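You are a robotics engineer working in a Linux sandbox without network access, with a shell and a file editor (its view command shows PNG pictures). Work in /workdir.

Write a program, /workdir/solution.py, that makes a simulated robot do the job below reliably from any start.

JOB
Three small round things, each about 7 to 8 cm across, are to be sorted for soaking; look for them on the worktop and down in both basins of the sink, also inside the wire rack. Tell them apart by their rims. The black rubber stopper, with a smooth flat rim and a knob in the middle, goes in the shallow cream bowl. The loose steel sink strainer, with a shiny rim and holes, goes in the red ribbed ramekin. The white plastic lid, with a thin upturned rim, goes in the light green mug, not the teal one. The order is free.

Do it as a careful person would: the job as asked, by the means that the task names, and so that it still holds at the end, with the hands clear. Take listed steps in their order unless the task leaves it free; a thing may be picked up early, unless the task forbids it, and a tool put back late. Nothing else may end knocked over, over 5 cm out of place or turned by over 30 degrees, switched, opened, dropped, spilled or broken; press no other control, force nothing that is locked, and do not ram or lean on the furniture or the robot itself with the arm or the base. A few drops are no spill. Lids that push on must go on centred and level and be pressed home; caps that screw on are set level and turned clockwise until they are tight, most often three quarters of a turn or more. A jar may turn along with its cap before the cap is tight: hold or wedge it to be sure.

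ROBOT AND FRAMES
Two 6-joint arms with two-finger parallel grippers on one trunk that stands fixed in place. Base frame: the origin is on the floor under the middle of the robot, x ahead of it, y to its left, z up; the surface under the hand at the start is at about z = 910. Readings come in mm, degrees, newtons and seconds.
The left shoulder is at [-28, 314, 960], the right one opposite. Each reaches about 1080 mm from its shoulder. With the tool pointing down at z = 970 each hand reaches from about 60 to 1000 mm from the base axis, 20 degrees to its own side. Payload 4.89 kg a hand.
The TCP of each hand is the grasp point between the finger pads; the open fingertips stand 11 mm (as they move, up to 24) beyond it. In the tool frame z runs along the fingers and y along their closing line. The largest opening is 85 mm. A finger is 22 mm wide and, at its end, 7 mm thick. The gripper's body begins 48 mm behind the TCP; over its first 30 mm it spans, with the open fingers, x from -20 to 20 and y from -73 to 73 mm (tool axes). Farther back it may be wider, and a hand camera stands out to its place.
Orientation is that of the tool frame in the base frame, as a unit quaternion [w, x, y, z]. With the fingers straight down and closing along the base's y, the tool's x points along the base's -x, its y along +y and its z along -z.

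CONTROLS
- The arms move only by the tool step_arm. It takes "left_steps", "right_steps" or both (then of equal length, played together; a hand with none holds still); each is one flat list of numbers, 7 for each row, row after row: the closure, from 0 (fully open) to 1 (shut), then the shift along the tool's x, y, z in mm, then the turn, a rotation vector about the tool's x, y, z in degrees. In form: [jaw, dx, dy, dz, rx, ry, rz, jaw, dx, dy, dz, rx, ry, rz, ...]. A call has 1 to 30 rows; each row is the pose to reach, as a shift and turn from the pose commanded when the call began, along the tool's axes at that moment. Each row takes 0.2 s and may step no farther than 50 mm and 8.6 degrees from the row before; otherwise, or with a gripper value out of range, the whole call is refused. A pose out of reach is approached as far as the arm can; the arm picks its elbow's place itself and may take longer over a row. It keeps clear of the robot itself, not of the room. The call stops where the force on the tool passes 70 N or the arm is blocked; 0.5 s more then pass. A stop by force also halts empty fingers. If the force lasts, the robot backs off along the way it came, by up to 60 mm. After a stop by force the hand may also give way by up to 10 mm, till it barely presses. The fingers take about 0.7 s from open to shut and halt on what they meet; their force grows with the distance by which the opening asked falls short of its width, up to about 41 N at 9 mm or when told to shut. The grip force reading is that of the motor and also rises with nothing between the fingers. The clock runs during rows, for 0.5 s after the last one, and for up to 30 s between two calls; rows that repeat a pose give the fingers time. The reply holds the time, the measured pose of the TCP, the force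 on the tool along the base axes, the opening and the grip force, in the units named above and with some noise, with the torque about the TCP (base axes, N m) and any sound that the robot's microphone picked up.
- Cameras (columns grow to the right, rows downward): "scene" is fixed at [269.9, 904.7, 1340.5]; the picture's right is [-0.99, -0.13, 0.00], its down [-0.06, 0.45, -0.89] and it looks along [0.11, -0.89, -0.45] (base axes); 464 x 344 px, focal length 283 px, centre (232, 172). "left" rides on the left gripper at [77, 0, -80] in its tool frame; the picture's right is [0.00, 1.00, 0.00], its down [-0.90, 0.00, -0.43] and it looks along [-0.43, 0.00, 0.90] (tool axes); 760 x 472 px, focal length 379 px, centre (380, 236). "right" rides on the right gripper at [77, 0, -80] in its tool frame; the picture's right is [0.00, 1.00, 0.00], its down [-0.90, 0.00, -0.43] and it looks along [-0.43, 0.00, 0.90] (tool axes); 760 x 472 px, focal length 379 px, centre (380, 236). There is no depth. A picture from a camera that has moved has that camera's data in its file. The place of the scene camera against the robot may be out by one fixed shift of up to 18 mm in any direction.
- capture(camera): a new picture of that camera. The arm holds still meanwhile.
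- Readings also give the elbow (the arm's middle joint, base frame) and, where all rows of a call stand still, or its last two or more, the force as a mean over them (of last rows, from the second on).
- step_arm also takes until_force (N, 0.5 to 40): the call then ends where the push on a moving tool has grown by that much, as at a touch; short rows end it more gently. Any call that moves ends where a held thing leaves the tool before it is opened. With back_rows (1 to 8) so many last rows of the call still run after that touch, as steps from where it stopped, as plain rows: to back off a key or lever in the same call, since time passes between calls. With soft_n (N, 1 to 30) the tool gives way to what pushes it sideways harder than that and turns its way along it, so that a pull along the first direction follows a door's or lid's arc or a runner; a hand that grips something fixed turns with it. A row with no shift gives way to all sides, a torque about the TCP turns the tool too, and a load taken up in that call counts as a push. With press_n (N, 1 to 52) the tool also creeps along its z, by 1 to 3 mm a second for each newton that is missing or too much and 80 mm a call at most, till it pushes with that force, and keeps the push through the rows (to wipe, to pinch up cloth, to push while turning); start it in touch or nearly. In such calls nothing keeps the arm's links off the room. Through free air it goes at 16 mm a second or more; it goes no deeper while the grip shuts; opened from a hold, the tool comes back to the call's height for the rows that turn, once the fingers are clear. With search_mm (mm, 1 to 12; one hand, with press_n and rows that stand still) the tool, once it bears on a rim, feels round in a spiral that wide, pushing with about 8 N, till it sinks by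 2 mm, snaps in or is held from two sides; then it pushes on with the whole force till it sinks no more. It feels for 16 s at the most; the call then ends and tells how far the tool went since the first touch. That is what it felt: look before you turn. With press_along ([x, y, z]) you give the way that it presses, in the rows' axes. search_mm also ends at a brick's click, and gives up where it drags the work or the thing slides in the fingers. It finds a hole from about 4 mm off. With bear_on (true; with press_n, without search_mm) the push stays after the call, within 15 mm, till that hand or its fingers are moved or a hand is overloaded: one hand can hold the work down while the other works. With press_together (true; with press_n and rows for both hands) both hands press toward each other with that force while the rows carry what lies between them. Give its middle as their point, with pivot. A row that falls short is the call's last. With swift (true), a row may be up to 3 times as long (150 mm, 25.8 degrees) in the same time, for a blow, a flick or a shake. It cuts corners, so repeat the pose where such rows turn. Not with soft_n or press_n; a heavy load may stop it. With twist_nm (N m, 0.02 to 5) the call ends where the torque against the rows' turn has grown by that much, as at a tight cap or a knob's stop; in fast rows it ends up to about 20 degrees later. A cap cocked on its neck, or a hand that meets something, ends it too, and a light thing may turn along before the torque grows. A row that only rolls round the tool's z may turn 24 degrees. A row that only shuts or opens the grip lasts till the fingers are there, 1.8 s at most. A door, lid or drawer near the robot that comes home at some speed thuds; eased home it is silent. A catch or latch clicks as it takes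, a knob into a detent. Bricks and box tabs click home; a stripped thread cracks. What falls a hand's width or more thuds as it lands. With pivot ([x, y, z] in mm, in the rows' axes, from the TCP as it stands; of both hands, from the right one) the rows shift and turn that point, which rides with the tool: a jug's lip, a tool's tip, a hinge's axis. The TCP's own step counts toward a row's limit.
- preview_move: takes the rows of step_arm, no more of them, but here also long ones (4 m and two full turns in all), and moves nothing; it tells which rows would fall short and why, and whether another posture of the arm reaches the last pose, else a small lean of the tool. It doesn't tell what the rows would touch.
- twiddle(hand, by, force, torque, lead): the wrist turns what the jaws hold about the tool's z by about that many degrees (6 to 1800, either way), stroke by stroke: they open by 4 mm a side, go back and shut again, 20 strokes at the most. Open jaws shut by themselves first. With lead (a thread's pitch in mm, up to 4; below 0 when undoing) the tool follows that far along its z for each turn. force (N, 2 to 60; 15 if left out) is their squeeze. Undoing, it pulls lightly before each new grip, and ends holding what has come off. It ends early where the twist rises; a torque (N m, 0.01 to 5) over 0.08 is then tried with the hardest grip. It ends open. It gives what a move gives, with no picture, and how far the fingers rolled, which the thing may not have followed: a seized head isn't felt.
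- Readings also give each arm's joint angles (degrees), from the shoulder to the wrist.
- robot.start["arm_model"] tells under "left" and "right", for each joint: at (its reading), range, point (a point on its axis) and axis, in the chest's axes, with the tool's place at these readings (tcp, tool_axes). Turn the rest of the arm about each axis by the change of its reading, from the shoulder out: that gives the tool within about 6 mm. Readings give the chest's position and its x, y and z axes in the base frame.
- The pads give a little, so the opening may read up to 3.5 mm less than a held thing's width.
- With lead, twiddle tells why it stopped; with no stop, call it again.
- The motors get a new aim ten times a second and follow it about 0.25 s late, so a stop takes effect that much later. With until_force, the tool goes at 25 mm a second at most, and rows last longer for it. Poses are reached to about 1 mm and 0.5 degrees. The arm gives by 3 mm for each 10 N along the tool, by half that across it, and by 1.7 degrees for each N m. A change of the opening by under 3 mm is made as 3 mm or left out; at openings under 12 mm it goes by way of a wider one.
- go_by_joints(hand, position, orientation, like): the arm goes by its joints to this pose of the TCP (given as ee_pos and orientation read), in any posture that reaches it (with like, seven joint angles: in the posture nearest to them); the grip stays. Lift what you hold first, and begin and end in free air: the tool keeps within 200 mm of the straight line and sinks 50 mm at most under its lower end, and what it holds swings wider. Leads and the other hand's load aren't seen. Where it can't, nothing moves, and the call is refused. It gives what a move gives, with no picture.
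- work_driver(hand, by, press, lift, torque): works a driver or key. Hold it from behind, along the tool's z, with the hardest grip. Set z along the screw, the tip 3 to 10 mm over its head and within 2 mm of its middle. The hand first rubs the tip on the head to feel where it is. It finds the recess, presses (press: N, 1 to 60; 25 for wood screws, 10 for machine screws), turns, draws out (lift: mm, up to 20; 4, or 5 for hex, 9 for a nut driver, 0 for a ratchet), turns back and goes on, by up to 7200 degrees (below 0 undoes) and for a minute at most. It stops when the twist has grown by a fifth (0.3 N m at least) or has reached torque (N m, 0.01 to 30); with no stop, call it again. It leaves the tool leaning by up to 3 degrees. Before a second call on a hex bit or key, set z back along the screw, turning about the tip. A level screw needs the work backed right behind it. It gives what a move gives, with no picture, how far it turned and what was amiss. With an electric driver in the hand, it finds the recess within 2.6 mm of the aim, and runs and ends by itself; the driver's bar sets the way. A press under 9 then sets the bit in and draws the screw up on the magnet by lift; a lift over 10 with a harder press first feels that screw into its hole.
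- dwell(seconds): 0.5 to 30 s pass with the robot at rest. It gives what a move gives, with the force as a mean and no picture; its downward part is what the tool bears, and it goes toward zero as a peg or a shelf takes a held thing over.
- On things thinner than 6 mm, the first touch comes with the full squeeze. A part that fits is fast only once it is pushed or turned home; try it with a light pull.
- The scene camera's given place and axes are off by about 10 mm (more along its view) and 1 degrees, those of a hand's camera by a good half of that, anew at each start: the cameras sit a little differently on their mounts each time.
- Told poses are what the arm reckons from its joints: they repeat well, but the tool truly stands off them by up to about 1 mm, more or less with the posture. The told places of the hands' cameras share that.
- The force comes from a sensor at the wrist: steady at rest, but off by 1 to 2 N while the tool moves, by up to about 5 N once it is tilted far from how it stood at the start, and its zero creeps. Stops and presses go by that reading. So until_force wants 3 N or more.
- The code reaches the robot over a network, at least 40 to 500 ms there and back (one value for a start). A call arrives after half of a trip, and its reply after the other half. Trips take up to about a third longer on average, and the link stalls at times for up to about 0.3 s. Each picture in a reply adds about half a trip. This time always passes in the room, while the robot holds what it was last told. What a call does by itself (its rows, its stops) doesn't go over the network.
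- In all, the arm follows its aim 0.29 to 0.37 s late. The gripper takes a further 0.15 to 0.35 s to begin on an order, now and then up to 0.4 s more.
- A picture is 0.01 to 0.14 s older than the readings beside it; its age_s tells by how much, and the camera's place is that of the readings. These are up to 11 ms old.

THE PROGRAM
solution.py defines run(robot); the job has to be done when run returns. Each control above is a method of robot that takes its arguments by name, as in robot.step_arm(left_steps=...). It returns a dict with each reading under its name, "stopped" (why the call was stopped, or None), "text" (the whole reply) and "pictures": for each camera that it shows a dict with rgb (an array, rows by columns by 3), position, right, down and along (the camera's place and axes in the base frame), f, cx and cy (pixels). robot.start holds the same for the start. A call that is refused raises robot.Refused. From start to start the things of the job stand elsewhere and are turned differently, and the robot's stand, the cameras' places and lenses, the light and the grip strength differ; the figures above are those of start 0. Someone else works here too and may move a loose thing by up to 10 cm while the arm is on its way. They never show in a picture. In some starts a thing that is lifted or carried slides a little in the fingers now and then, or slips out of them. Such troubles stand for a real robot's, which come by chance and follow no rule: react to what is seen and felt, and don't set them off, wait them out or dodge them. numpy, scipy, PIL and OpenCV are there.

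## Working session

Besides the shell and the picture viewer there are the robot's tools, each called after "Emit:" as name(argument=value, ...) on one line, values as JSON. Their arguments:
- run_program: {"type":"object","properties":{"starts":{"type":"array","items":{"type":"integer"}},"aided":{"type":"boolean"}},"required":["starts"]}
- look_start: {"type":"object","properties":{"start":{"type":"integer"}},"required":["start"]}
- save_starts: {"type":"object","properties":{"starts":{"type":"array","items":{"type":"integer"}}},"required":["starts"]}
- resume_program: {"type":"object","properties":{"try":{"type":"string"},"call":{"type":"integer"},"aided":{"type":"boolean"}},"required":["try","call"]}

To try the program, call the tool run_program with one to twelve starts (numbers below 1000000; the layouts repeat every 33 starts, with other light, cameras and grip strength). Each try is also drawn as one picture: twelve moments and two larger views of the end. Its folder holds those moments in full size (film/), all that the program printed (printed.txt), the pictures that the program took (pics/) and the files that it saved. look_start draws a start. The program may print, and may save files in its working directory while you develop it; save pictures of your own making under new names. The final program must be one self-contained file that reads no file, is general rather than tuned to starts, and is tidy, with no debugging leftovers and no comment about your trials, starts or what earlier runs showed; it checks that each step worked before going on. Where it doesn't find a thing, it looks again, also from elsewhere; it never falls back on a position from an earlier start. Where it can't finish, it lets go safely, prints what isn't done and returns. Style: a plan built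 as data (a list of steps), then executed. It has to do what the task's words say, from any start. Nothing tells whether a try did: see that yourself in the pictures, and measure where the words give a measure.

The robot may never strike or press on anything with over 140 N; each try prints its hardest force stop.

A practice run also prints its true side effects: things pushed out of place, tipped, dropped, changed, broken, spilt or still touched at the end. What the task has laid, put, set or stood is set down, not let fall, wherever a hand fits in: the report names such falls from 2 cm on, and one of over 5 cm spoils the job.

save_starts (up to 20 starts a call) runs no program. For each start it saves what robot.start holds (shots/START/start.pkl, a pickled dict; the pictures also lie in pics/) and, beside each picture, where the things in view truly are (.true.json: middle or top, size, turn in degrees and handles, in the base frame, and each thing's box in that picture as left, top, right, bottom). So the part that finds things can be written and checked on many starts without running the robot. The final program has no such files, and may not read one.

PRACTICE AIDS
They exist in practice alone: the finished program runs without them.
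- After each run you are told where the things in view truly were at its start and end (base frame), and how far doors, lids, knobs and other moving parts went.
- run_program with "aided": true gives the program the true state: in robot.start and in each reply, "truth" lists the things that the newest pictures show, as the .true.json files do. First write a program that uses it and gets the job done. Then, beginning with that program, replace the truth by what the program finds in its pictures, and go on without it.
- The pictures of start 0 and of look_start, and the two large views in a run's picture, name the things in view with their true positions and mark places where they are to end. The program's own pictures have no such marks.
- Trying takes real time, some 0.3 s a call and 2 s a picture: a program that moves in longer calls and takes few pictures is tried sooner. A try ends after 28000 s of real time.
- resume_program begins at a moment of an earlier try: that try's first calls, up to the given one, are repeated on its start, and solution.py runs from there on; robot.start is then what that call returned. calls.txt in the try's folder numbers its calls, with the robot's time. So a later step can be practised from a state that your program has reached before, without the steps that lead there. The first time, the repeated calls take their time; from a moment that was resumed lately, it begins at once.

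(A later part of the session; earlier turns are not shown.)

```bash
cd /workdir && cat src/p6_job.py
```

```text
# ---------------------------------------------------------------- the job

class Sorter(Body):
    """Carries out the steps of the plan."""

    def __init__(self, robot):
        super().__init__(robot)
        self.survey_views = []
        self.last_seen = {}     # name of a thing or dish -> where it was before it went missing
        self.hints = []         # (score, name, foot) of what looked somewhat like it
        self.sorted = {}        # thing -> the dish in which it has been seen

    # -- getting to know the room

    def find_sink(self):
        """Place the sink roughly from the first pictures."""
        pictures = self.robot.start["pictures"]
        self.room.set_sink(spot_sink([View(pictures[name], self.arms.get(name)) for name in pictures]))

    def take_views(self, arm, sights):
        for target, distance, slant, spin in sights:
            try:
                yield self.look_at(arm, self.room.to_base(target), distance, slant, spin)
            except NoWay as trouble:
                print(trouble)

    def calibrate(self, hand, sights):
        """Find how a hand's camera sits on its mount, and how it shows the worktop's colour."""
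        arm, views = self.arms[hand], []
        self.make_way_for(arm)
        for view in self.take_views(arm, sights):
            views.append(view)
            if len(views) >= 4 and fit_mount(arm, views, self.room):
                break
        else:
            print(f"the {hand} camera's views do not agree well")
        if views:
            arm.white = worktop_colour(views, self.room)
        self.survey_views += views

    def place_sink(self, margin):
        """Place the sink anew from all the views so far."""
        self.room.set_sink(fit_sink(self.survey_views, self.room.sink))
        self.room.margin = margin

    def survey(self, hand, sights):
        arm = self.arms[hand]
        self.make_way_for(arm)
        self.survey_views += self.take_views(arm, sights)

    def map_room(self, items):
        """Note where the survey shows the things and dishes, and what else fills the rack."""
        for item in items:
            self.spot(item, self.survey_views)
        in_rack = [foot for foot in self.room.places.values() if foot[2] == RACK_FLOOR]
        self.room.rack_load = carve_rack(self.survey_views, self.room, in_rack)

    def as_it_lies(self, item):
        """The item in the form in which it was last spotted; None if its place is not known."""
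        return next((form for form in forms(item) if form in self.room.places), None)

    def spot(self, item, views, near=None, within=0):
        """Note the item's place, and which way up it lies, if one of the views shows it."""
        finds = [(*detect(form, view, self.room, near, within), form) for view in views for form in forms(item)]
        score, foot, form = max(finds, key=lambda find: find[0], default=(0, None, item))
        if score >= SIGNS[form].least:
            self.room.places.pop(self.as_it_lies(item), None)
            self.room.places[form] = foot
        elif score >= 0.5 * SIGNS[form].least:
            self.hints.append((score, item.name, foot))
        return score >= SIGNS[form].least

    def arms_by_nearness(self, point):
        return sorted(self.arms.values(), key=lambda arm: norm(arm.base - point))

    def look_for(self, item, sights, rank=0):
        """Look through the sights with the nearer arm (rank 0) or the other, till the item shows."""
        for sight in sights:
            if isinstance(item, Thing) or sight[0][2] == WORKTOP:
                arm = self.arms_by_nearness(self.room.to_base(sight[0]))[rank]
                self.make_way_for(arm)
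                if self.spot(item, self.take_views(arm, [sight])):
                    return True
        return False

    def sights_round(self, place):
        below = (*self.room.to_sink(place)[:2], self.room.zone_floor(place))
        return [(below, 380, (0, 0), None), (below, 330, (0.2, -0.3), None)]

    def close_sight(self, place):
        return (*self.room.to_sink(place)[:2], self.room.zone_floor(place)), 210, (0, 0), None

    def hinted_sights(self, item):
        """Close sights of the places that looked most like the item."""
        for _ in range(3):
            hints = [hint for hint in self.hints if hint[1] == item.name]
            if hints:
                foot = max(hints, key=lambda hint: hint[0])[2]
                yield self.close_sight(foot)
                self.hints = [hint for hint in self.hints if hint[1] != item.name or norm(hint[2] - foot) > 30]

    def search(self, item):
        """Look for a thing or dish: round where it last was, then everywhere, with either arm."""
        nearby = self.sights_round(self.last_seen[item.name]) if item.name in self.last_seen else []
        middle = (nearby + SEARCH_SIGHTS)[0][0]
        everywhere = sorted(SEARCH_SIGHTS, key=lambda sight: norm(np.subtract(sight[0], middle)))
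        for rank, sights in itertools.product((0, 1), (nearby, everywhere[:4], everywhere[4:])):
            if self.look_for(item, sights, rank) or self.look_for(item, self.hinted_sights(item)):
                return
        raise Hopeless(f"the {item.name} is nowhere to be seen")

    def look_again(self, arm, item, within=125):
        """Measure an item's place anew from where the hand is; tell how far off it was."""
        before, view = self.room.places[item], self.look(arm)
        confirmed = norm(before - self.last_seen.get(item.name, np.inf)) < 5    # by another view
        seen = self.spot(item, [view], before, within)
        if item not in self.room.places:
            raise Trouble(f"the {item.name} has turned over")
        if not (seen or confirmed):
            raise Lost(item, before, "is not where it was")
        return norm(self.room.places[item] - before)

    # -- choosing the way

    def seat_in(self, dish):
        return self.room.places[dish] + dish.seat_z * UP

    def bare_spots(self, thing):
        """Free places on the worktop, the roomiest first."""
        local = level_grid((WORKTOP_FRONT + 60, 340), (-1050, 600), WORKTOP, 30).reshape(-1, 3)
        spots = self.room.to_base(local)
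        space = np.minimum(worktop_inset(local), 130)
        for item, foot in self.room.places.items():
            if item is not thing:
                space = np.minimum(space, norm(spots - foot) - item.radius - item.handle - 25)
        for i in np.argsort(0.05 * norm(spots - self.room.places[thing]) - space):
            if space[i] > thing.radius + 15 and is_bare(spots[i], self.survey_views):
                yield spots[i]

    def choose_leg(self, thing, dish):
        """The arm that takes the thing next, and a spot to leave it on if the dish is too far."""
        room, foot, seat = self.room.without(thing, arms=True), self.room.places[thing], self.seat_in(dish)

        def best_arm(start, end, narrow):
            costs = [plan_grip(arm, room, thing, start, end, narrow).cost for arm in self.arms.values()]
            return min(costs), list(self.arms.values())[int(np.argmin(costs))]

        cost, arm = best_arm(foot, seat, dish.narrow)
        legs, tried = [(cost, arm, None)], []
        for spot in self.bare_spots(thing):
            if len(tried) > 20 or min(leg[0] for leg in legs) < 70 + 8 * len(tried):
                break
            if all(norm(spot - other) > 80 for other in tried + [foot]):
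                tried.append(spot)
                first, arm = best_arm(foot, spot, False)
                if first < np.inf:
                    legs.append((max(first, best_arm(spot, seat, dish.narrow)[0]) + 30, arm, spot))
        cost, arm, spot = min(legs, key=lambda leg: leg[0])
        if cost == np.inf:
            raise Lost(thing, foot, "cannot be reached where it seems to be")
        return arm, spot

    # -- handling

    def take(self, arm, thing, seat, narrow):
        """Grip and lift a thing in a way that lets it be put on the seat."""
        self.set_gap(arm, thing.opening)
        room, axes, shift = self.room.without(thing), None, np.inf
        for _ in range(6):
            reach = plan_grip(arm, room, thing, self.room.places[thing], seat, narrow, axes)
            if reach.cost == np.inf:
                raise Trouble(f"the {arm.name} hand cannot get at the {thing.name}")
            if shift < 3 and np.allclose(axes, reach.axes):
                break
            axes = reach.axes
            self.go_to(arm, reach.tcp + reach.way_out, axes)
            shift = self.look_again(arm, thing)
        else:
            raise Trouble(f"the {thing.name} shows at a new place each time")
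        aside = self.room.way_from_under(thing)
        self.feel_towards(arm, reach.tcp, axes)
        if norm(reach.tcp - arm.tcp) < 12:
            self.set_gap(arm, thing.squeeze)
            if thing.squeeze + 3 < arm.gap < thing.width + 6:
                middle = (self.room.places.pop(thing) + thing.grip_z * UP - arm.tcp) @ arm.axes
                arm.hold = Hold(thing, middle * [1, 0, 1] - thing.grip_z * arm.axes[2], arm.axes.T)
        if not arm.hold:
            arm.misses.append((reach.tcp, axes))
            self.set_gap(arm, thing.opening)
        elif aside.any():
            self.feel_towards(arm, arm.tcp + aside + 3 * UP)
        lift = least_lift(arm, room, reach.way_out) if arm.hold else reach.way_out
        stopped = self.go_straight(arm, arm.tcp + lift, None, 12.0)
        if not arm.hold:
            raise Trouble(f"the fingers missed the {thing.name}")
        if stopped:
            raise Trouble(f"the {thing.name} is caught ({stopped})")

    def draw_out(self, thing):
        """Pinch the stopper where it may be leaning on a wall, and leave it on open floor."""
        self.look_for(thing, [self.close_sight(self.room.places[thing])])
        thing = self.as_it_lies(thing)
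        foot, room = self.room.places[thing], self.room.without(thing, arms=True)
        spot = room.open_floor(foot)
        reaches = {arm: plan_grip(arm, room, LEANING_STOPPER, foot, spot, False) for arm in self.arms.values()}
        arm, reach = min(reaches.items(), key=lambda pair: pair[1].cost)
        if reach.cost == np.inf:
            return
        self.make_way_for(arm)
        self.set_gap(arm, LEANING_STOPPER.opening)
        self.go_to(arm, reach.tcp + reach.way_out, reach.axes)
        self.feel_towards(arm, reach.tcp, reach.axes)
        self.set_gap(arm, LEANING_STOPPER.squeeze)
        self.feel_towards(arm, arm.tcp + spot - foot + 8 * UP, None, 12.0)
        self.set_gap(arm, LEANING_STOPPER.opening)
        self.go_straight(arm, arm.tcp + reach.way_out, None, 12.0)
        raise Lost(thing, spot, "had to be drawn away from the wall")

    def let_go(self, arm, reach, leeway=28, narrow=False):
        """Lower the held thing to the touch and open the fingers, if the touch comes where it should."""
        thing = arm.hold.thing
        touched = self.feel_towards(arm, reach.tcp - 14 * UP, reach.axes, 3.5)
        if touched and arm.tcp[2] < reach.tcp[2] + leeway:
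            if narrow:
                self.go_straight(arm, np.maximum(arm.tcp + UP, reach.tcp * UP + arm.tcp * (1 - UP)))
            arm.hold = None
            self.set_gap(arm, thing.opening)
        self.go_straight(arm, reach.tcp + reach.way_out, None, 15.0)
        return arm.hold is None

    def put_down(self, arm, spot):
        thing = arm.hold.thing
        reach = plan_release(arm, self.room, spot, False)
        self.go_to(arm, reach.tcp + reach.way_out, reach.axes)
        if not self.let_go(arm, reach):
            raise NoWay(f"something is in the way of the {thing.name}")
        self.room.places[thing] = spot

    def put_in(self, arm, dish):
        """Look at the dish past the held thing until its place is sure, then put the thing in."""
        thing, shift = arm.hold.thing, np.inf
        for _ in range(8):
            reach = plan_release(arm, self.room, self.seat_in(dish), dish.narrow)
            if shift < 3:
                self.go_to(arm, reach.tcp + reach.way_out, reach.axes)
                if self.let_go(arm, reach, dish.leeway, dish.narrow):
                    self.last_seen.pop(thing.name, None)
                    return
            aside = (0 if dish.narrow else -40) * reach.axes[:, 0]
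            self.go_to(arm, reach.tcp + reach.way_out + aside, reach.axes)
            shift = self.look_again(arm, dish)
        raise Trouble(f"the {thing.name} does not settle in the {dish.name}")

    def free_hand(self, arm):
        """Set whatever the hand holds down on the worktop."""
        thing = arm.hold.thing
        self.room.places[thing] = arm.tcp
        spots = list(itertools.islice(self.bare_spots(thing), 60))[::4]
        del self.room.places[thing]
        for spot in spots:
            try:
                return self.put_down(arm, spot)
            except NoWay:
                continue
        raise Trouble(f"there is no place for the {thing.name}")

    def views_into(self, dish):
        """Views of a dish from above, then from other sides; each measures its place anew."""
        for slant in ((0, 0), (0.15, 0.15), (0.15, -0.15)):
            arm = self.arms_by_nearness(self.room.places[dish])[0]
            self.make_way_for(arm)
            view = self.look_at(arm, self.room.places[dish] + dish.height * UP, 270, slant)
            if not self.spot(dish, [view], self.room.places[dish], 125):
                raise Lost(dish, self.room.places[dish], "is not where it was")
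            yield view

    def lies_in(self, thing, dish):
        return any(inside_contrast(thing, dish, view, self.room) >= 1 for view in self.views_into(dish))

    def mind_handle(self, thing):
        """If the thing lies close beside the mug, see on which side the handle is."""
        places, self.room.handle_way = self.room.places, None
        if MUG in places and norm(places[MUG] - places[thing]) < MUG.radius + MUG.handle + thing.radius + 15:
            ways = (spot_handle(view, self.room) for view in self.views_into(MUG))
            self.room.handle_way = next((way for way in ways if way is not None), None)

    def sort(self, thing, dish):
        """Bring a thing into its dish, whatever happens on the way, and see that it lies there."""
        for _ in range(ATTEMPTS):
            try:
                if self.advance(thing, dish):
                    self.last_seen.pop(thing.name, None)
                    self.sorted[thing] = dish
                    return
            except Lost as lost:
                print(lost)
                self.room.places.pop(lost.item, None)
                self.last_seen[lost.item.name] = lost.place
            except Hopeless:
                raise
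            except Trouble as trouble:
                print(trouble)
        raise Hopeless(f"the {thing.name} would not go in")

    def advance(self, thing, dish):
        """Take the thing one leg further from whatever state it is in; True once it is in."""
        carrier = next((arm for arm in self.arms.values() if arm.hold), None)
        if dish not in self.room.places:
            self.search(dish)
            if carrier and carrier.hold.thing in forms(thing):
                self.make_way_for(carrier)
                self.put_in(carrier, dish)
        if carrier and carrier.hold:
            self.free_hand(carrier)
        if not self.as_it_lies(thing):
            astray = self.last_seen.get(thing.name)
            if astray is None or not self.look_for(thing, self.sights_round(astray)):
                if self.lies_in(thing, dish):
                    return True
                self.last_seen.setdefault(thing.name, self.room.places[dish])
                self.search(thing)
        if thing is STOPPER and self.room.against_wall(self.as_it_lies(thing)):
            self.draw_out(self.as_it_lies(thing))
        thing = self.as_it_lies(thing)
        self.mind_handle(thing)
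        arm, spot = self.choose_leg(thing, dish)
        self.make_way_for(arm)
        if spot is None:
            self.take(arm, thing, self.seat_in(dish), dish.narrow)
            self.put_in(arm, dish)
        else:
            self.take(arm, thing, spot, False)
            self.put_down(arm, spot)
        return False

    def review(self):
        """Look into every dish once more, and put right what is no longer so."""
        for thing, dish in list(self.sorted.items()):
            del self.sorted[thing]
            self.sort(thing, dish)

    def clear_hands(self):
        for arm in self.arms.values():
            if arm.hold:
                self.free_hand(arm)
            self.park(arm)


def run(robot):
    sorter = Sorter(robot)
    for step, arguments in PLAN:
        try:
            getattr(sorter, step)(**arguments)
        except (Trouble, robot.Refused) as trouble:
            print(f"{step}: {trouble}")
    for step, arguments in PLAN:
        if step == "sort":
            done = "is in" if arguments["thing"] in sorter.sorted else "is NOT in"
            print(f"the {arguments['thing'].name} {done} the {arguments['dish'].name}")
```

```bash
cd /workdir && cat src/p1_model.py
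```

```text
"""Sort the sink stopper, the sink strainer and the plastic lid into their dishes.

Lengths are in mm. Poses are in the robot's base frame. The kitchen is described in the
sink's frame: the origin is the middle of the sink's front edge, the first axis runs to the
back, the second to the left. Every loose thing of the job is found in the pictures.
"""
import contextlib
import copy
import itertools
from dataclasses import dataclass

import cv2
import numpy as np
from scipy import ndimage, optimize
from scipy.sparse import csgraph
from scipy.spatial.transform import Rotation

UP = np.array([0.0, 0.0, 1.0])

# ---------------------------------------------------------------- the kitchen and its things

WORKTOP, WORKTOP_UNDERSIDE, WORKTOP_FRONT = 910.0, 880.0, -122.0
SINK_LENGTH, SINK_HALF_WIDTH, BASIN_FLOOR, DIVIDER_TOP = 460.0, 390.0, 638.0, 772.0
RACK_MIDDLE, RACK_HALF, RACK_FLOOR, RACK_TOP = (224.0, -189.0), (189.0, 158.0), 655.0, 755.0
DRAIN = (327.0, 151.0)

# Room that the arms leave alone, as capsules (one end, other end, radius).
KEEP_OUT = [
    ((513, 0, 910), (513, 0, 1210), 40),         # tap: riser, arc, spout and lever
    ((513, 0, 1210), (480, 8, 1280), 32),
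    ((480, 8, 1280), (416, 25, 1303), 32),
    ((416, 25, 1303), (345, 43, 1270), 32),
    ((345, 43, 1270), (303, 54, 1170), 34),
    ((513, 0, 1070), (453, -107, 1131), 28),
    ((520, -290, 915), (520, 370, 915), 65),     # ledge behind the sink
    ((530, 367, 910), (510, 367, 1000), 50),     # soap dispenser
    ((720, 230, 950), (720, 230, 960), 150),     # fruit bowl
    ((602, -346, 910), (602, -346, 1100), 80),   # vase and flowers
    ((602, -346, 1300), (602, -346, 1380), 185),
    ((428, -773, 910), (428, -773, 985), 55),    # back row of the worktop
    ((608, -810, 910), (608, -810, 1030), 60),
    ((518, -983, 910), (518, -983, 1040), 80),
    ((548, -1263, 910), (548, -1263, 980), 160),
    ((860, -1300, 1000), (860, -600, 1000), 190),
]


@dataclass(frozen=True)
class Thing:
    """A thing to be sorted, and how the fingers take it. Heights count from its foot."""
    name: str
    radius: float
    height: float
    width: float       # between the pads
    squeeze: float     # the opening that is asked for to hold it
    opening: float     # on the way in and out
    grip_z: float      # middle of the part that is gripped
    tips_z: float      # lowest point of the fingertips
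    side_lean: int     # degrees that the tool may lean along its closing line
    slack: float       # degrees that the thing may be off level when it is let go
    off_centre: float = 0    # how far beside its middle the pads take it
    handle: float = 0

    def distance(self, offsets):
        return corner_distance(norm(offsets[:, :2]) - self.radius, offsets[:, 2] - self.height)


@dataclass(frozen=True)
class Dish:
    """A dish on the worktop. Heights count from the worktop."""
    name: str
    radius: float
    height: float
    handle: float      # how far anything stands out beyond the rim
    seat_z: float      # where the foot of its thing is when the fingers open
    leeway: float      # a touch more than this over the seat is a touch on the rim
    narrow: bool       # too narrow for the fingers with the thing between them

    def distance(self, offsets):
        out = norm(offsets[:, :2]) - self.radius
        return corner_distance(np.maximum(-4 - out, out), offsets[:, 2] - self.height)


STOPPER = Thing("sink stopper", 40.5, 25, 30, 18, 60, 17, 10.5, 0, 12)
UPTURNED_STOPPER = Thing("sink stopper", 40.5, 25, 66, 48, 85, 21, 9, 0, 15, 20)    # as a fall may leave it
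LEANING_STOPPER = Thing("sink stopper", 40.5, 25, 66, 25, 85, 24, 9, 10, 15)    # either way up, at a wall
STRAINER = Thing("sink strainer", 41, 31, 12, 0, 23, 25, 10.5, 15, 8)
LID = Thing("plastic lid", 31, 10, 62, 49, 80, 6, 1.5, 0, 45)
BOWL = Dish("cream bowl", 87, 45, 0, 8, 28, False)
RAMEKIN = Dish("red ramekin", 44.5, 46, 0, 24, 17, False)
MUG = Dish("light green mug", 42.5, 90, 40, 90, 6, True)

# Sights: a place in the sink's frame, the camera's distance, the slant of the view (mm back and
# to the left for each mm down) and the spin of the hand in degrees (None for any).
RIGHT_WORKTOP_SIGHTS = [
    ((150, -760, WORKTOP), 480, (0.15, 0), 0), ((120, -560, WORKTOP), 450, (0.15, 0.2), 80),
    ((100, -640, WORKTOP), 340, (0.5, 0), 0), ((130, -720, WORKTOP), 400, (0, -0.2), -80),
    ((60, -560, WORKTOP), 330, (0, 0), 40), ((60, -760, WORKTOP), 330, (0.3, 0), -40),
]
LEFT_WORKTOP_SIGHTS = [
    ((100, -450, WORKTOP), 450, (0.1, -0.2), 0), ((100, -480, WORKTOP), 420, (0.15, -0.2), 80),
    ((60, -500, WORKTOP), 330, (0.3, -0.5), 0), ((80, -480, WORKTOP), 370, (0, 0), -80),
    ((60, -560, WORKTOP), 330, (0, -0.2), 40), ((60, -560, WORKTOP), 330, (0.3, -0.3), -40),
]
SINK_SIGHTS = [((224, -210, 700), 400, slant, None)
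               for slant in ((0, 0), (0, 0.4), (0.4, 0), (-0.3, 0), (0, -0.45))]
SINK_SIGHTS += [((210, 200, BASIN_FLOOR), 460, (0.1, 0), None)]
SEARCH_SIGHTS = [((a, b, WORKTOP), 420, (0.2, 0), None) for a in (20, 300) for b in (-560, -860)]
SEARCH_SIGHTS += [((-40, b, WORKTOP), 400, (0, 0), None) for b in (-220, 150)]
SEARCH_SIGHTS += [((120, 520, WORKTOP), 420, (0.2, 0), None), ((100, -1120, WORKTOP), 420, (0, 0), None)]
SEARCH_SIGHTS += [((a, b, BASIN_FLOOR if b > 0 else RACK_FLOOR), 370, (0, 0), None)
                  for a in (130, 320) for b in (-280, -120, 130, 270)]

# Places for a held thing to pass: along the strip in front of the sink, and over the worktop.
CARRY_SPOTS = [(WORKTOP_FRONT / 2, b, WORKTOP + 60) for b in range(-440, 400, 75)]
CARRY_SPOTS += [(a, b, WORKTOP + height) for a in range(-40, 400, 70) for b in range(-460, -1000, -70)
                for height in (55, 90, 135)]

# The room that the arms keep on their way: more as long as the sink's place is not sure.
WIDE_MARGIN, MARGIN = 70.0, 30.0

PLAN = [
    ("find_sink", {}),
    ("calibrate", {"hand": "right", "sights": RIGHT_WORKTOP_SIGHTS}),
    ("place_sink", {"margin": WIDE_MARGIN}),
    ("calibrate", {"hand": "left", "sights": LEFT_WORKTOP_SIGHTS}),
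    ("place_sink", {"margin": MARGIN}),
    ("survey", {"hand": "left", "sights": SINK_SIGHTS}),
    ("place_sink", {"margin": MARGIN}),
    ("map_room", {"items": [BOWL, MUG, RAMEKIN, LID, STOPPER, STRAINER]}),
    ("sort", {"thing": LID, "dish": MUG}),
    ("sort", {"thing": STOPPER, "dish": BOWL}),
    ("sort", {"thing": STRAINER, "dish": RAMEKIN}),
    ("review", {}),
    ("clear_hands", {}),
]
ATTEMPTS = 14


class Trouble(Exception):
    """Something did not go as planned."""


class NoWay(Trouble):
    """An arm cannot get to where it is wanted."""


class Hopeless(Trouble):
    """Trying again would not help."""


class Lost(Trouble):
    """A thing or dish has to be looked for, beginning at a place."""

    def __init__(self, item, place, why):
        super().__init__(f"the {item.name} {why}")
        self.item, self.place = item, place


# ---------------------------------------------------------------- geometry

def dot(u, v):
    return np.einsum("...i,...i", u, v)


def norm(v):
    return np.sqrt(dot(v, v))


def turn_z(angle):
    return Rotation.from_rotvec([0, 0, angle]).as_matrix()


def tool_axes(angles):
    """Tool axes for rows of (yaw, pitch, roll) in degrees; all zero is straight down."""
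    turned = Rotation.from_euler("ZYX", np.asarray(angles) * [1, -1, 1], degrees=True)
    return turned.as_matrix() * [-1, 1, -1]


def capsule_distance(points, a, b, radius):
    line, rel = b - a, points - a
    t = np.clip(dot(rel, line) / dot(line, line), 0, 1)
    return norm(rel - t[..., None] * line) - radius


def corner_distance(u, v):
    """Signed distance to the solid where both u and v are negative."""
    return np.where(np.minimum(u, v) > 0, np.sqrt(u * u + v * v), np.maximum(u, v))


def level_grid(a_range, b_range, z, step):
    a, b = np.meshgrid(np.arange(*a_range, step), np.arange(*b_range, step), indexing="ij")
    return np.dstack([a, b, np.full(a.shape, z)]).astype(float)


def circle(radius, count):
    angle = np.arange(count) * 2 * np.pi / count
    return radius * np.column_stack([np.cos(angle), np.sin(angle), np.zeros(count)])


# ---------------------------------------------------------------- the arms

def link_angle(gap):
    return np.arcsin((gap / 2 - 5.65) / 57.4)


def finger_reach(gap):
    """How far the fingertips stand beyond the TCP at this opening."""
    return 57.4 * np.cos(link_angle(gap)) - 32.9


def hand_balls(gap):
    """The hand as balls (x, y, z, radius) in its tool frame, without the very fingertips."""
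    tip, swing = finger_reach(gap), link_angle(85.3) - link_angle(gap)
    knuckle = np.array([30.6 + 31.5 * np.cos(swing) + 4.1 * np.sin(swing),
                        -83.5 + 31.5 * np.sin(swing) - 4.1 * np.cos(swing)])
    joint = np.array([gap / 2 + 25.5, tip - 51])
    finger = [(gap / 2 + 7, tip - 20), (gap / 2 + 8, tip - 35), (gap / 2 + 10, tip - 48)]
    finger += list(np.linspace(joint, knuckle, 5))
    balls = [(x, side * y, z, 8) for y, z in finger for side in (-1, 1) for x in (-6, 6)]
    balls += [(0, y, z, 21) for y, z in ((0, -65), (-22, -82), (22, -82), (-24, -100), (24, -100))]
    balls += [(0, 0, z, 43) for z in (-128, -155, -190, -225, -262)]
    balls += [(81, 0, -100, 24), (52, 0, -115, 12), (-45, 0, -95, 21), (-45, 0, -114, 21)]
    return np.array(balls, float)


@dataclass
class Hold:
    """A held thing with its foot and its upright axis in the tool frame."""
    thing: Thing
    foot: np.ndarray
    axes: np.ndarray

    def balls(self):
        ring = circle(self.thing.radius - 12, 10) + 12 * UP
        return np.column_stack([self.foot + ring @ self.axes.T, np.full(len(ring), 12.0)])


class Arm:
    """One arm. A posture is (bearing, upper arm, forearm, wrist link, side lean, spin) in rad."""
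    UPPER, FORE, WRIST, TOOL, OFFSET = 425.0, 392.0, 100.0, 242.0, 134.0
    TRAVEL = np.array([650.0, 550.0, 400.0, 220.0, 220.0, 70.0])    # mm of motion for each rad

    def __init__(self, name, start):
        self.name = name
        self.side = 1 if name == "left" else -1
        self.base = np.add(start["chest position"], start["arm_model"][name]["point"][0])
        self.mount = np.zeros(6)    # correction of the camera's told place and axes
        self.white = np.full(3, 200, np.float32)    # the worktop's colour in this camera
        self.misses = []            # tool poses in which the fingers got hold of nothing
        self.closure = 0.0
        self.hold = None
        self.read(start)

    def read(self, reply):
        w, x, y, z = reply[self.name + "_orientation"]
        self.tcp = np.array(reply[self.name + "_ee_pos"], float)
        self.axes = Rotation.from_quat([x, y, z, w]).as_matrix()
        self.gap = float(np.clip(reply[self.name + "_finger_gap"], 0, 85.3))
        self.posture = self.solve(self.tcp, self.axes)[0]

    @staticmethod
    def plane(bearing):
        out = np.stack([np.cos(bearing), np.sin(bearing), 0 * bearing], -1)
        return out, np.cross(UP, out)

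    def chain(self, posture):
        """The links as capsules, the TCP and the tool axes."""
        out, left = self.plane(posture[..., 0])
        sin, cos = np.sin(posture)[..., None], np.cos(posture)[..., None]
        upper, fore, link = (out * sin[..., i, :] + UP * cos[..., i, :] for i in (1, 2, 3))
        inward = -self.side * left
        z = np.cross(left, link) * cos[..., 4, :] - inward * sin[..., 4, :]
        x = -link * cos[..., 5, :] + np.cross(z, link) * sin[..., 5, :]
        shoulder = self.base + 138 * inward
        elbow = self.base + 7 * inward + self.UPPER * upper
        wrist = elbow + self.FORE * fore
        bend = wrist + (self.OFFSET - 7) * inward
        head = bend + self.WRIST * link
        links = [(shoulder, elbow + 131 * inward, 58), (elbow, elbow + 140 * inward, 64),
                 (elbow, wrist, 53), (wrist - 30 * inward, bend, 54), (bend - 10 * link, head, 52)]
        return links, head + self.TOOL * z, np.stack([x, np.cross(z, x), z], -1)

    def solve(self, tcp, axes):
        """The elbow-up posture for each pose, and whether the joints allow it."""
        x, z = axes[..., 0], axes[..., 2]
        head = tcp - self.TOOL * z - self.base
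        span = np.maximum(np.hypot(head[..., 0], head[..., 1]), self.OFFSET)
        bearing = np.arctan2(head[..., 1], head[..., 0]) + self.side * np.arcsin(self.OFFSET / span)
        out, left = self.plane(bearing)
        lean = np.arcsin(self.side * dot(z, left))
        pitch = np.arctan2(-z[..., 2], dot(z, out))
        link = out * np.sin(pitch)[..., None] + UP * np.cos(pitch)[..., None]
        spin = np.arctan2(dot(x, np.cross(z, link)), -dot(x, link))
        r, h = dot(head - self.WRIST * link, out), dot(head - self.WRIST * link, UP)
        cos = (r * r + h * h - self.UPPER ** 2 - self.FORE ** 2) / (2 * self.UPPER * self.FORE)
        bend = np.arccos(np.clip(cos, -1, 1))
        upper = np.arctan2(r, h) - np.arctan2(self.FORE * np.sin(bend),
                                              self.UPPER + self.FORE * np.cos(bend))
        posture = np.stack([bearing, upper, upper + bend, pitch, lean, spin], -1)
        return posture, self.allows(posture) & (span > self.OFFSET + 25)

    @staticmethod
    def allows(posture):
        bearing, upper, fore, pitch, lean, spin = np.degrees(np.moveaxis(posture, -1, 0))
        return ((abs(bearing) < 130) & (abs(upper - 15) < 85) & (abs(fore - upper - 84) < 72)
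                & (abs(pitch - 90) < 65) & (abs(lean) < 50) & (abs(spin) < 170))

    def capsules(self):
        """The whole arm as it stands, for the other arm to keep off."""
        links, tcp, axes = self.chain(self.posture)
        return links + [(tcp - 30 * axes[:, 2], tcp - self.TOOL * axes[:, 2], 95),
                        (self.base - 160 * UP, self.base + 10 * UP, 75)]

    def clearance(self, posture, room, gap, hold=None):
        """The least distance from the arm and its load to anything else, for each posture."""
        links, tcp, axes = self.chain(posture)
        balls = hand_balls(gap) if hold is None else np.vstack([hand_balls(gap), hold.balls()])
        hand = tcp[:, None] + balls[:, :3] @ np.swapaxes(axes, 1, 2)
        points, radii = [hand], [balls[:, 3]]
        for (a, b, radius), count, first in zip(links, (4, 2, 10, 5, 4), (0.4, 0, 0, 0, 0)):
            points.append(np.stack([a + t * (b - a) for t in np.linspace(first, 1, count)], 1))
            radii.append(np.full(count, radius))
        radii = np.concatenate(radii)
        free = room.distance(np.concatenate(points, 1).reshape(-1, 3), self, room.margin + 75)
        free = np.min(free.reshape(-1, len(radii)) - radii, 1)
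        (shoulder, elbow, radius), big = links[0], balls[:, 3] > 20
        own = [(shoulder[:, None], elbow[:, None], radius + 10),
               (self.base, shoulder[:, None], 75), (self.base - 160 * UP, self.base, 80)]
        for capsule in own:
            free = np.minimum(free, np.min(capsule_distance(hand[:, big], *capsule) - balls[big, 3], 1))
        # The shoulder's housing dips below the worktop. It moves little, so it needs less room.
        for point in (self.base + 1.3 * (shoulder - self.base), shoulder + 0.2 * (elbow - shoulder)):
            free = np.minimum(free, 4 * (room.furniture_distance(point) - 62))
        return free


# ---------------------------------------------------------------- what the arms must not touch

def outside_rack(local):
    """How far places in the sink's frame lie outside the rack's rim."""
    u, v = (abs(local[..., i] - RACK_MIDDLE[i]) - RACK_HALF[i] for i in (0, 1))
    return np.maximum(np.maximum(u, v), (u + v + 38) / np.sqrt(2))


class Room:
    """The kitchen as far as it is known: the sink's place, the things seen, the rack's load."""
    CELL, GRID_CORNER, GRID_SHAPE = 4.0, np.array([0.0, -390.0, 650.0]), (116, 98, 60)

    def __init__(self, arms):
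        self.arms = arms
        self.places = {}        # thing or dish -> its foot
        self.margin = WIDE_MARGIN
        self.rack_load = None   # distance to what lies in the rack, on a grid
        self.handle_way = None  # the level direction in which the mug's handle stands out
        self.set_sink((0, 0, 0))

    def without(self, thing, arms=False):
        """The same room with a thing taken out, and with the arms out of each other's way."""
        room = copy.copy(self)
        room.places = {item: foot for item, foot in self.places.items() if item is not thing}
        room.arms = [] if arms else self.arms
        return room

    def set_sink(self, pose):
        self.sink = np.array(pose, float)
        self.origin, self.axes = np.array([pose[0], pose[1], 0.0]), turn_z(pose[2])

    def to_sink(self, points):
        return (points - self.origin) @ self.axes

    def to_base(self, points):
        return np.asarray(points, float) @ self.axes.T + self.origin

    def zone_floor(self, point):
        """The height of what a thing at this place stands on."""
        a, b, _ = self.to_sink(point)
        if not (0 < a < SINK_LENGTH and abs(b) < SINK_HALF_WIDTH):
            return WORKTOP
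        return BASIN_FLOOR if b > 0 else RACK_FLOOR

    def handle_distance(self, dish, offsets):
        """The distance to a dish's handle, which counts as all round unless its side is known."""
        out = norm(offsets[..., :2]) - dish.radius
        ring = corner_distance(np.maximum(-4 - out, out - dish.handle), offsets[..., 2] - dish.height + 10)
        if self.handle_way is None:
            return ring
        along = np.maximum(offsets @ self.handle_way, 0)[..., None] * self.handle_way
        return np.maximum(ring, norm((offsets - along)[..., :2]) - 10)

    def way_from_under(self, thing):
        """The level shift that brings a thing out from under the rims and handles next to it."""
        shift = np.zeros(3)
        for dish, foot in self.places.items():
            away = (self.places[thing] - foot) * (1 - UP)
            if isinstance(dish, Dish) and norm(away) > 0.8 * dish.radius:
                reach = dish.radius + dish.handle * (self.handle_distance(dish, away) < thing.radius)
                shift += away * max((reach + thing.radius + 6) / norm(away) - 1, 0)
        return shift

    def against_wall(self, thing):
        """Whether a thing lies so near a wall of the empty basin that it may lean on it."""
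        a, b, z = self.to_sink(self.places[thing])
        return z == BASIN_FLOOR and min(a, SINK_LENGTH - a, b, SINK_HALF_WIDTH - b) < thing.radius + 25

    def open_floor(self, foot):
        """The nearest place on the empty basin's floor that is clear of walls and drain."""
        spots = level_grid((100, SINK_LENGTH - 99), (100, SINK_HALF_WIDTH - 99), BASIN_FLOOR, 5)
        spots = self.to_base(spots[norm(spots[..., :2] - DRAIN) > 85])
        return spots[np.argmin(norm(spots - foot))]

    def kept_out(self, point):
        local = self.to_sink(point)
        return any(capsule_distance(local, np.array(a), np.array(b), radius) < -20 for a, b, radius in KEEP_OUT)

    def furniture_distance(self, points):
        a, b, z = np.moveaxis(self.to_sink(points), -1, 0)
        inset = 3 + 20 * np.clip((WORKTOP_UNDERSIDE - z) / 240, 0, 1)
        wall = np.minimum(np.minimum(a, SINK_LENGTH - a), SINK_HALF_WIDTH - abs(b)) - inset
        top = corner_distance(np.maximum(wall, WORKTOP_FRONT - a), z - WORKTOP)
        divider = corner_distance(abs(b) - 20, z - DIVIDER_TOP - 3)
        return np.minimum(np.minimum(top, divider), z - BASIN_FLOOR)

    def rack_distance(self, local):
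        outside = outside_rack(local)
        slope = 0.22 * np.maximum(RACK_TOP - local[..., 2], 0)
        free = corner_distance(abs(outside + slope) - 2, local[..., 2] - RACK_TOP)
        if self.rack_load is None:
            return np.minimum(free, corner_distance(outside, local[..., 2] - RACK_TOP - 80))
        cell = np.moveaxis((local - self.GRID_CORNER) / self.CELL, -1, 0)
        load = ndimage.map_coordinates(self.rack_load, cell, order=1, cval=200)
        return np.minimum(free, load)

    def distance(self, points, arm, enough):
        """The distance from each point to the nearest obstacle; beyond enough it is not exact."""
        free = self.furniture_distance(points)
        low = points[:, 2] < WORKTOP
        free[low] = np.minimum(free[low], self.rack_distance(self.to_sink(points[low])))
        x, y, z = points.T.copy()

        def round_about(a, b, reach):
            (x0, y0, z0), (x1, y1, z1) = np.minimum(a, b) - reach, np.maximum(a, b) + reach
            return np.flatnonzero((x > x0) & (x < x1) & (y > y0) & (y < y1) & (z > z0) & (z < z1))

        capsules = [(self.to_base(a), self.to_base(b), radius) for a, b, radius in KEEP_OUT]
        capsules.append((700 * UP, 1700 * UP, 70))    # the robot's mast
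        capsules += [c for other in self.arms if other is not arm for c in other.capsules()]
        for a, b, radius in capsules:
            near = round_about(a, b, radius + enough)
            free[near] = np.minimum(free[near], capsule_distance(points[near], a, b, radius))
        for item, foot in self.places.items():
            near = round_about(foot, foot + item.height * UP, item.radius + item.handle + enough)
            free[near] = np.minimum(free[near], item.distance(points[near] - foot))
            if item.handle:
                free[near] = np.minimum(free[near], self.handle_distance(item, points[near] - foot))
        return free


def find_route(arm, start, goal, room):
    """Postures that lead from the start to the goal without touching anything."""
    rng = np.random.default_rng(0)
    ends = np.minimum(arm.clearance(np.array([start, goal]), room, arm.gap, arm.hold), room.margin) - 2
    hand_ends = room.to_sink(arm.chain(np.array([start, goal]))[1])
    front = min(WORKTOP_FRONT + 80, hand_ends[:, 0].min() - 10) if arm.hold else -np.inf

    def length(a, b):
        return norm((a - b) * Arm.TRAVEL)

    def passable(way):
        wanted = np.minimum(ends[0] + 0.12 * length(way, start), ends[1] + 0.12 * length(way, goal))
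        free = arm.clearance(way, room, arm.gap, arm.hold) >= np.minimum(wanted, room.margin)
        return free & (room.to_sink(arm.chain(way)[1])[:, 0] > front)

    def straight(a, b):
        return passable(np.linspace(a, b, int(length(a, b) / 18) + 2)).all()

    def shortened(way):
        for _ in range(70):
            if len(way) < 3:
                break
            i, j = np.sort(rng.choice(len(way) - 1, 2, replace=False))
            a, b = (way[k] + rng.random() * (way[k + 1] - way[k]) for k in (i, j))
            if straight(a, b):
                way = way[:i + 1] + [a, b] + way[j + 1:]
        kept = [way[0]]
        for via, following in zip(way[1:], way[2:]):
            if not straight(kept[-1], following):
                kept.append(via)
        return kept[1:] + way[-1:]

    if straight(start, goal):
        return [goal]
    share = np.clip(rng.uniform(-0.3, 1.3, (2500, 1)), 0, 1)
    spread = np.linspace(100, 400, 2500)[:, None] * [1, 1, 1, 0.12, 0.12, 0.08] / Arm.TRAVEL
    aims = start + share * (goal - start) + rng.normal(0, spread)
    trees = [[[start]], [[goal]]]    # ways that grow from either end until two of them meet
    for turn, aim in enumerate(aims[Arm.allows(aims)]):
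        own, other = trees[turn % 2], trees[1 - turn % 2]
        way = own[np.argmin(length(np.array([way[-1] for way in own]), aim))]
        new = way[-1] + (aim - way[-1]) * min(1, rng.uniform(60, 260) / length(aim, way[-1]))
        if straight(way[-1], new):
            own.append(way + [new])
            mate = other[np.argmin(length(np.array([way[-1] for way in other]), new))]
            if straight(new, mate[-1]):
                whole = own[-1] + mate[::-1]
                return shortened(whole[::-1] if turn % 2 else whole)
    raise NoWay(f"the {arm.name} arm has no free way")
```

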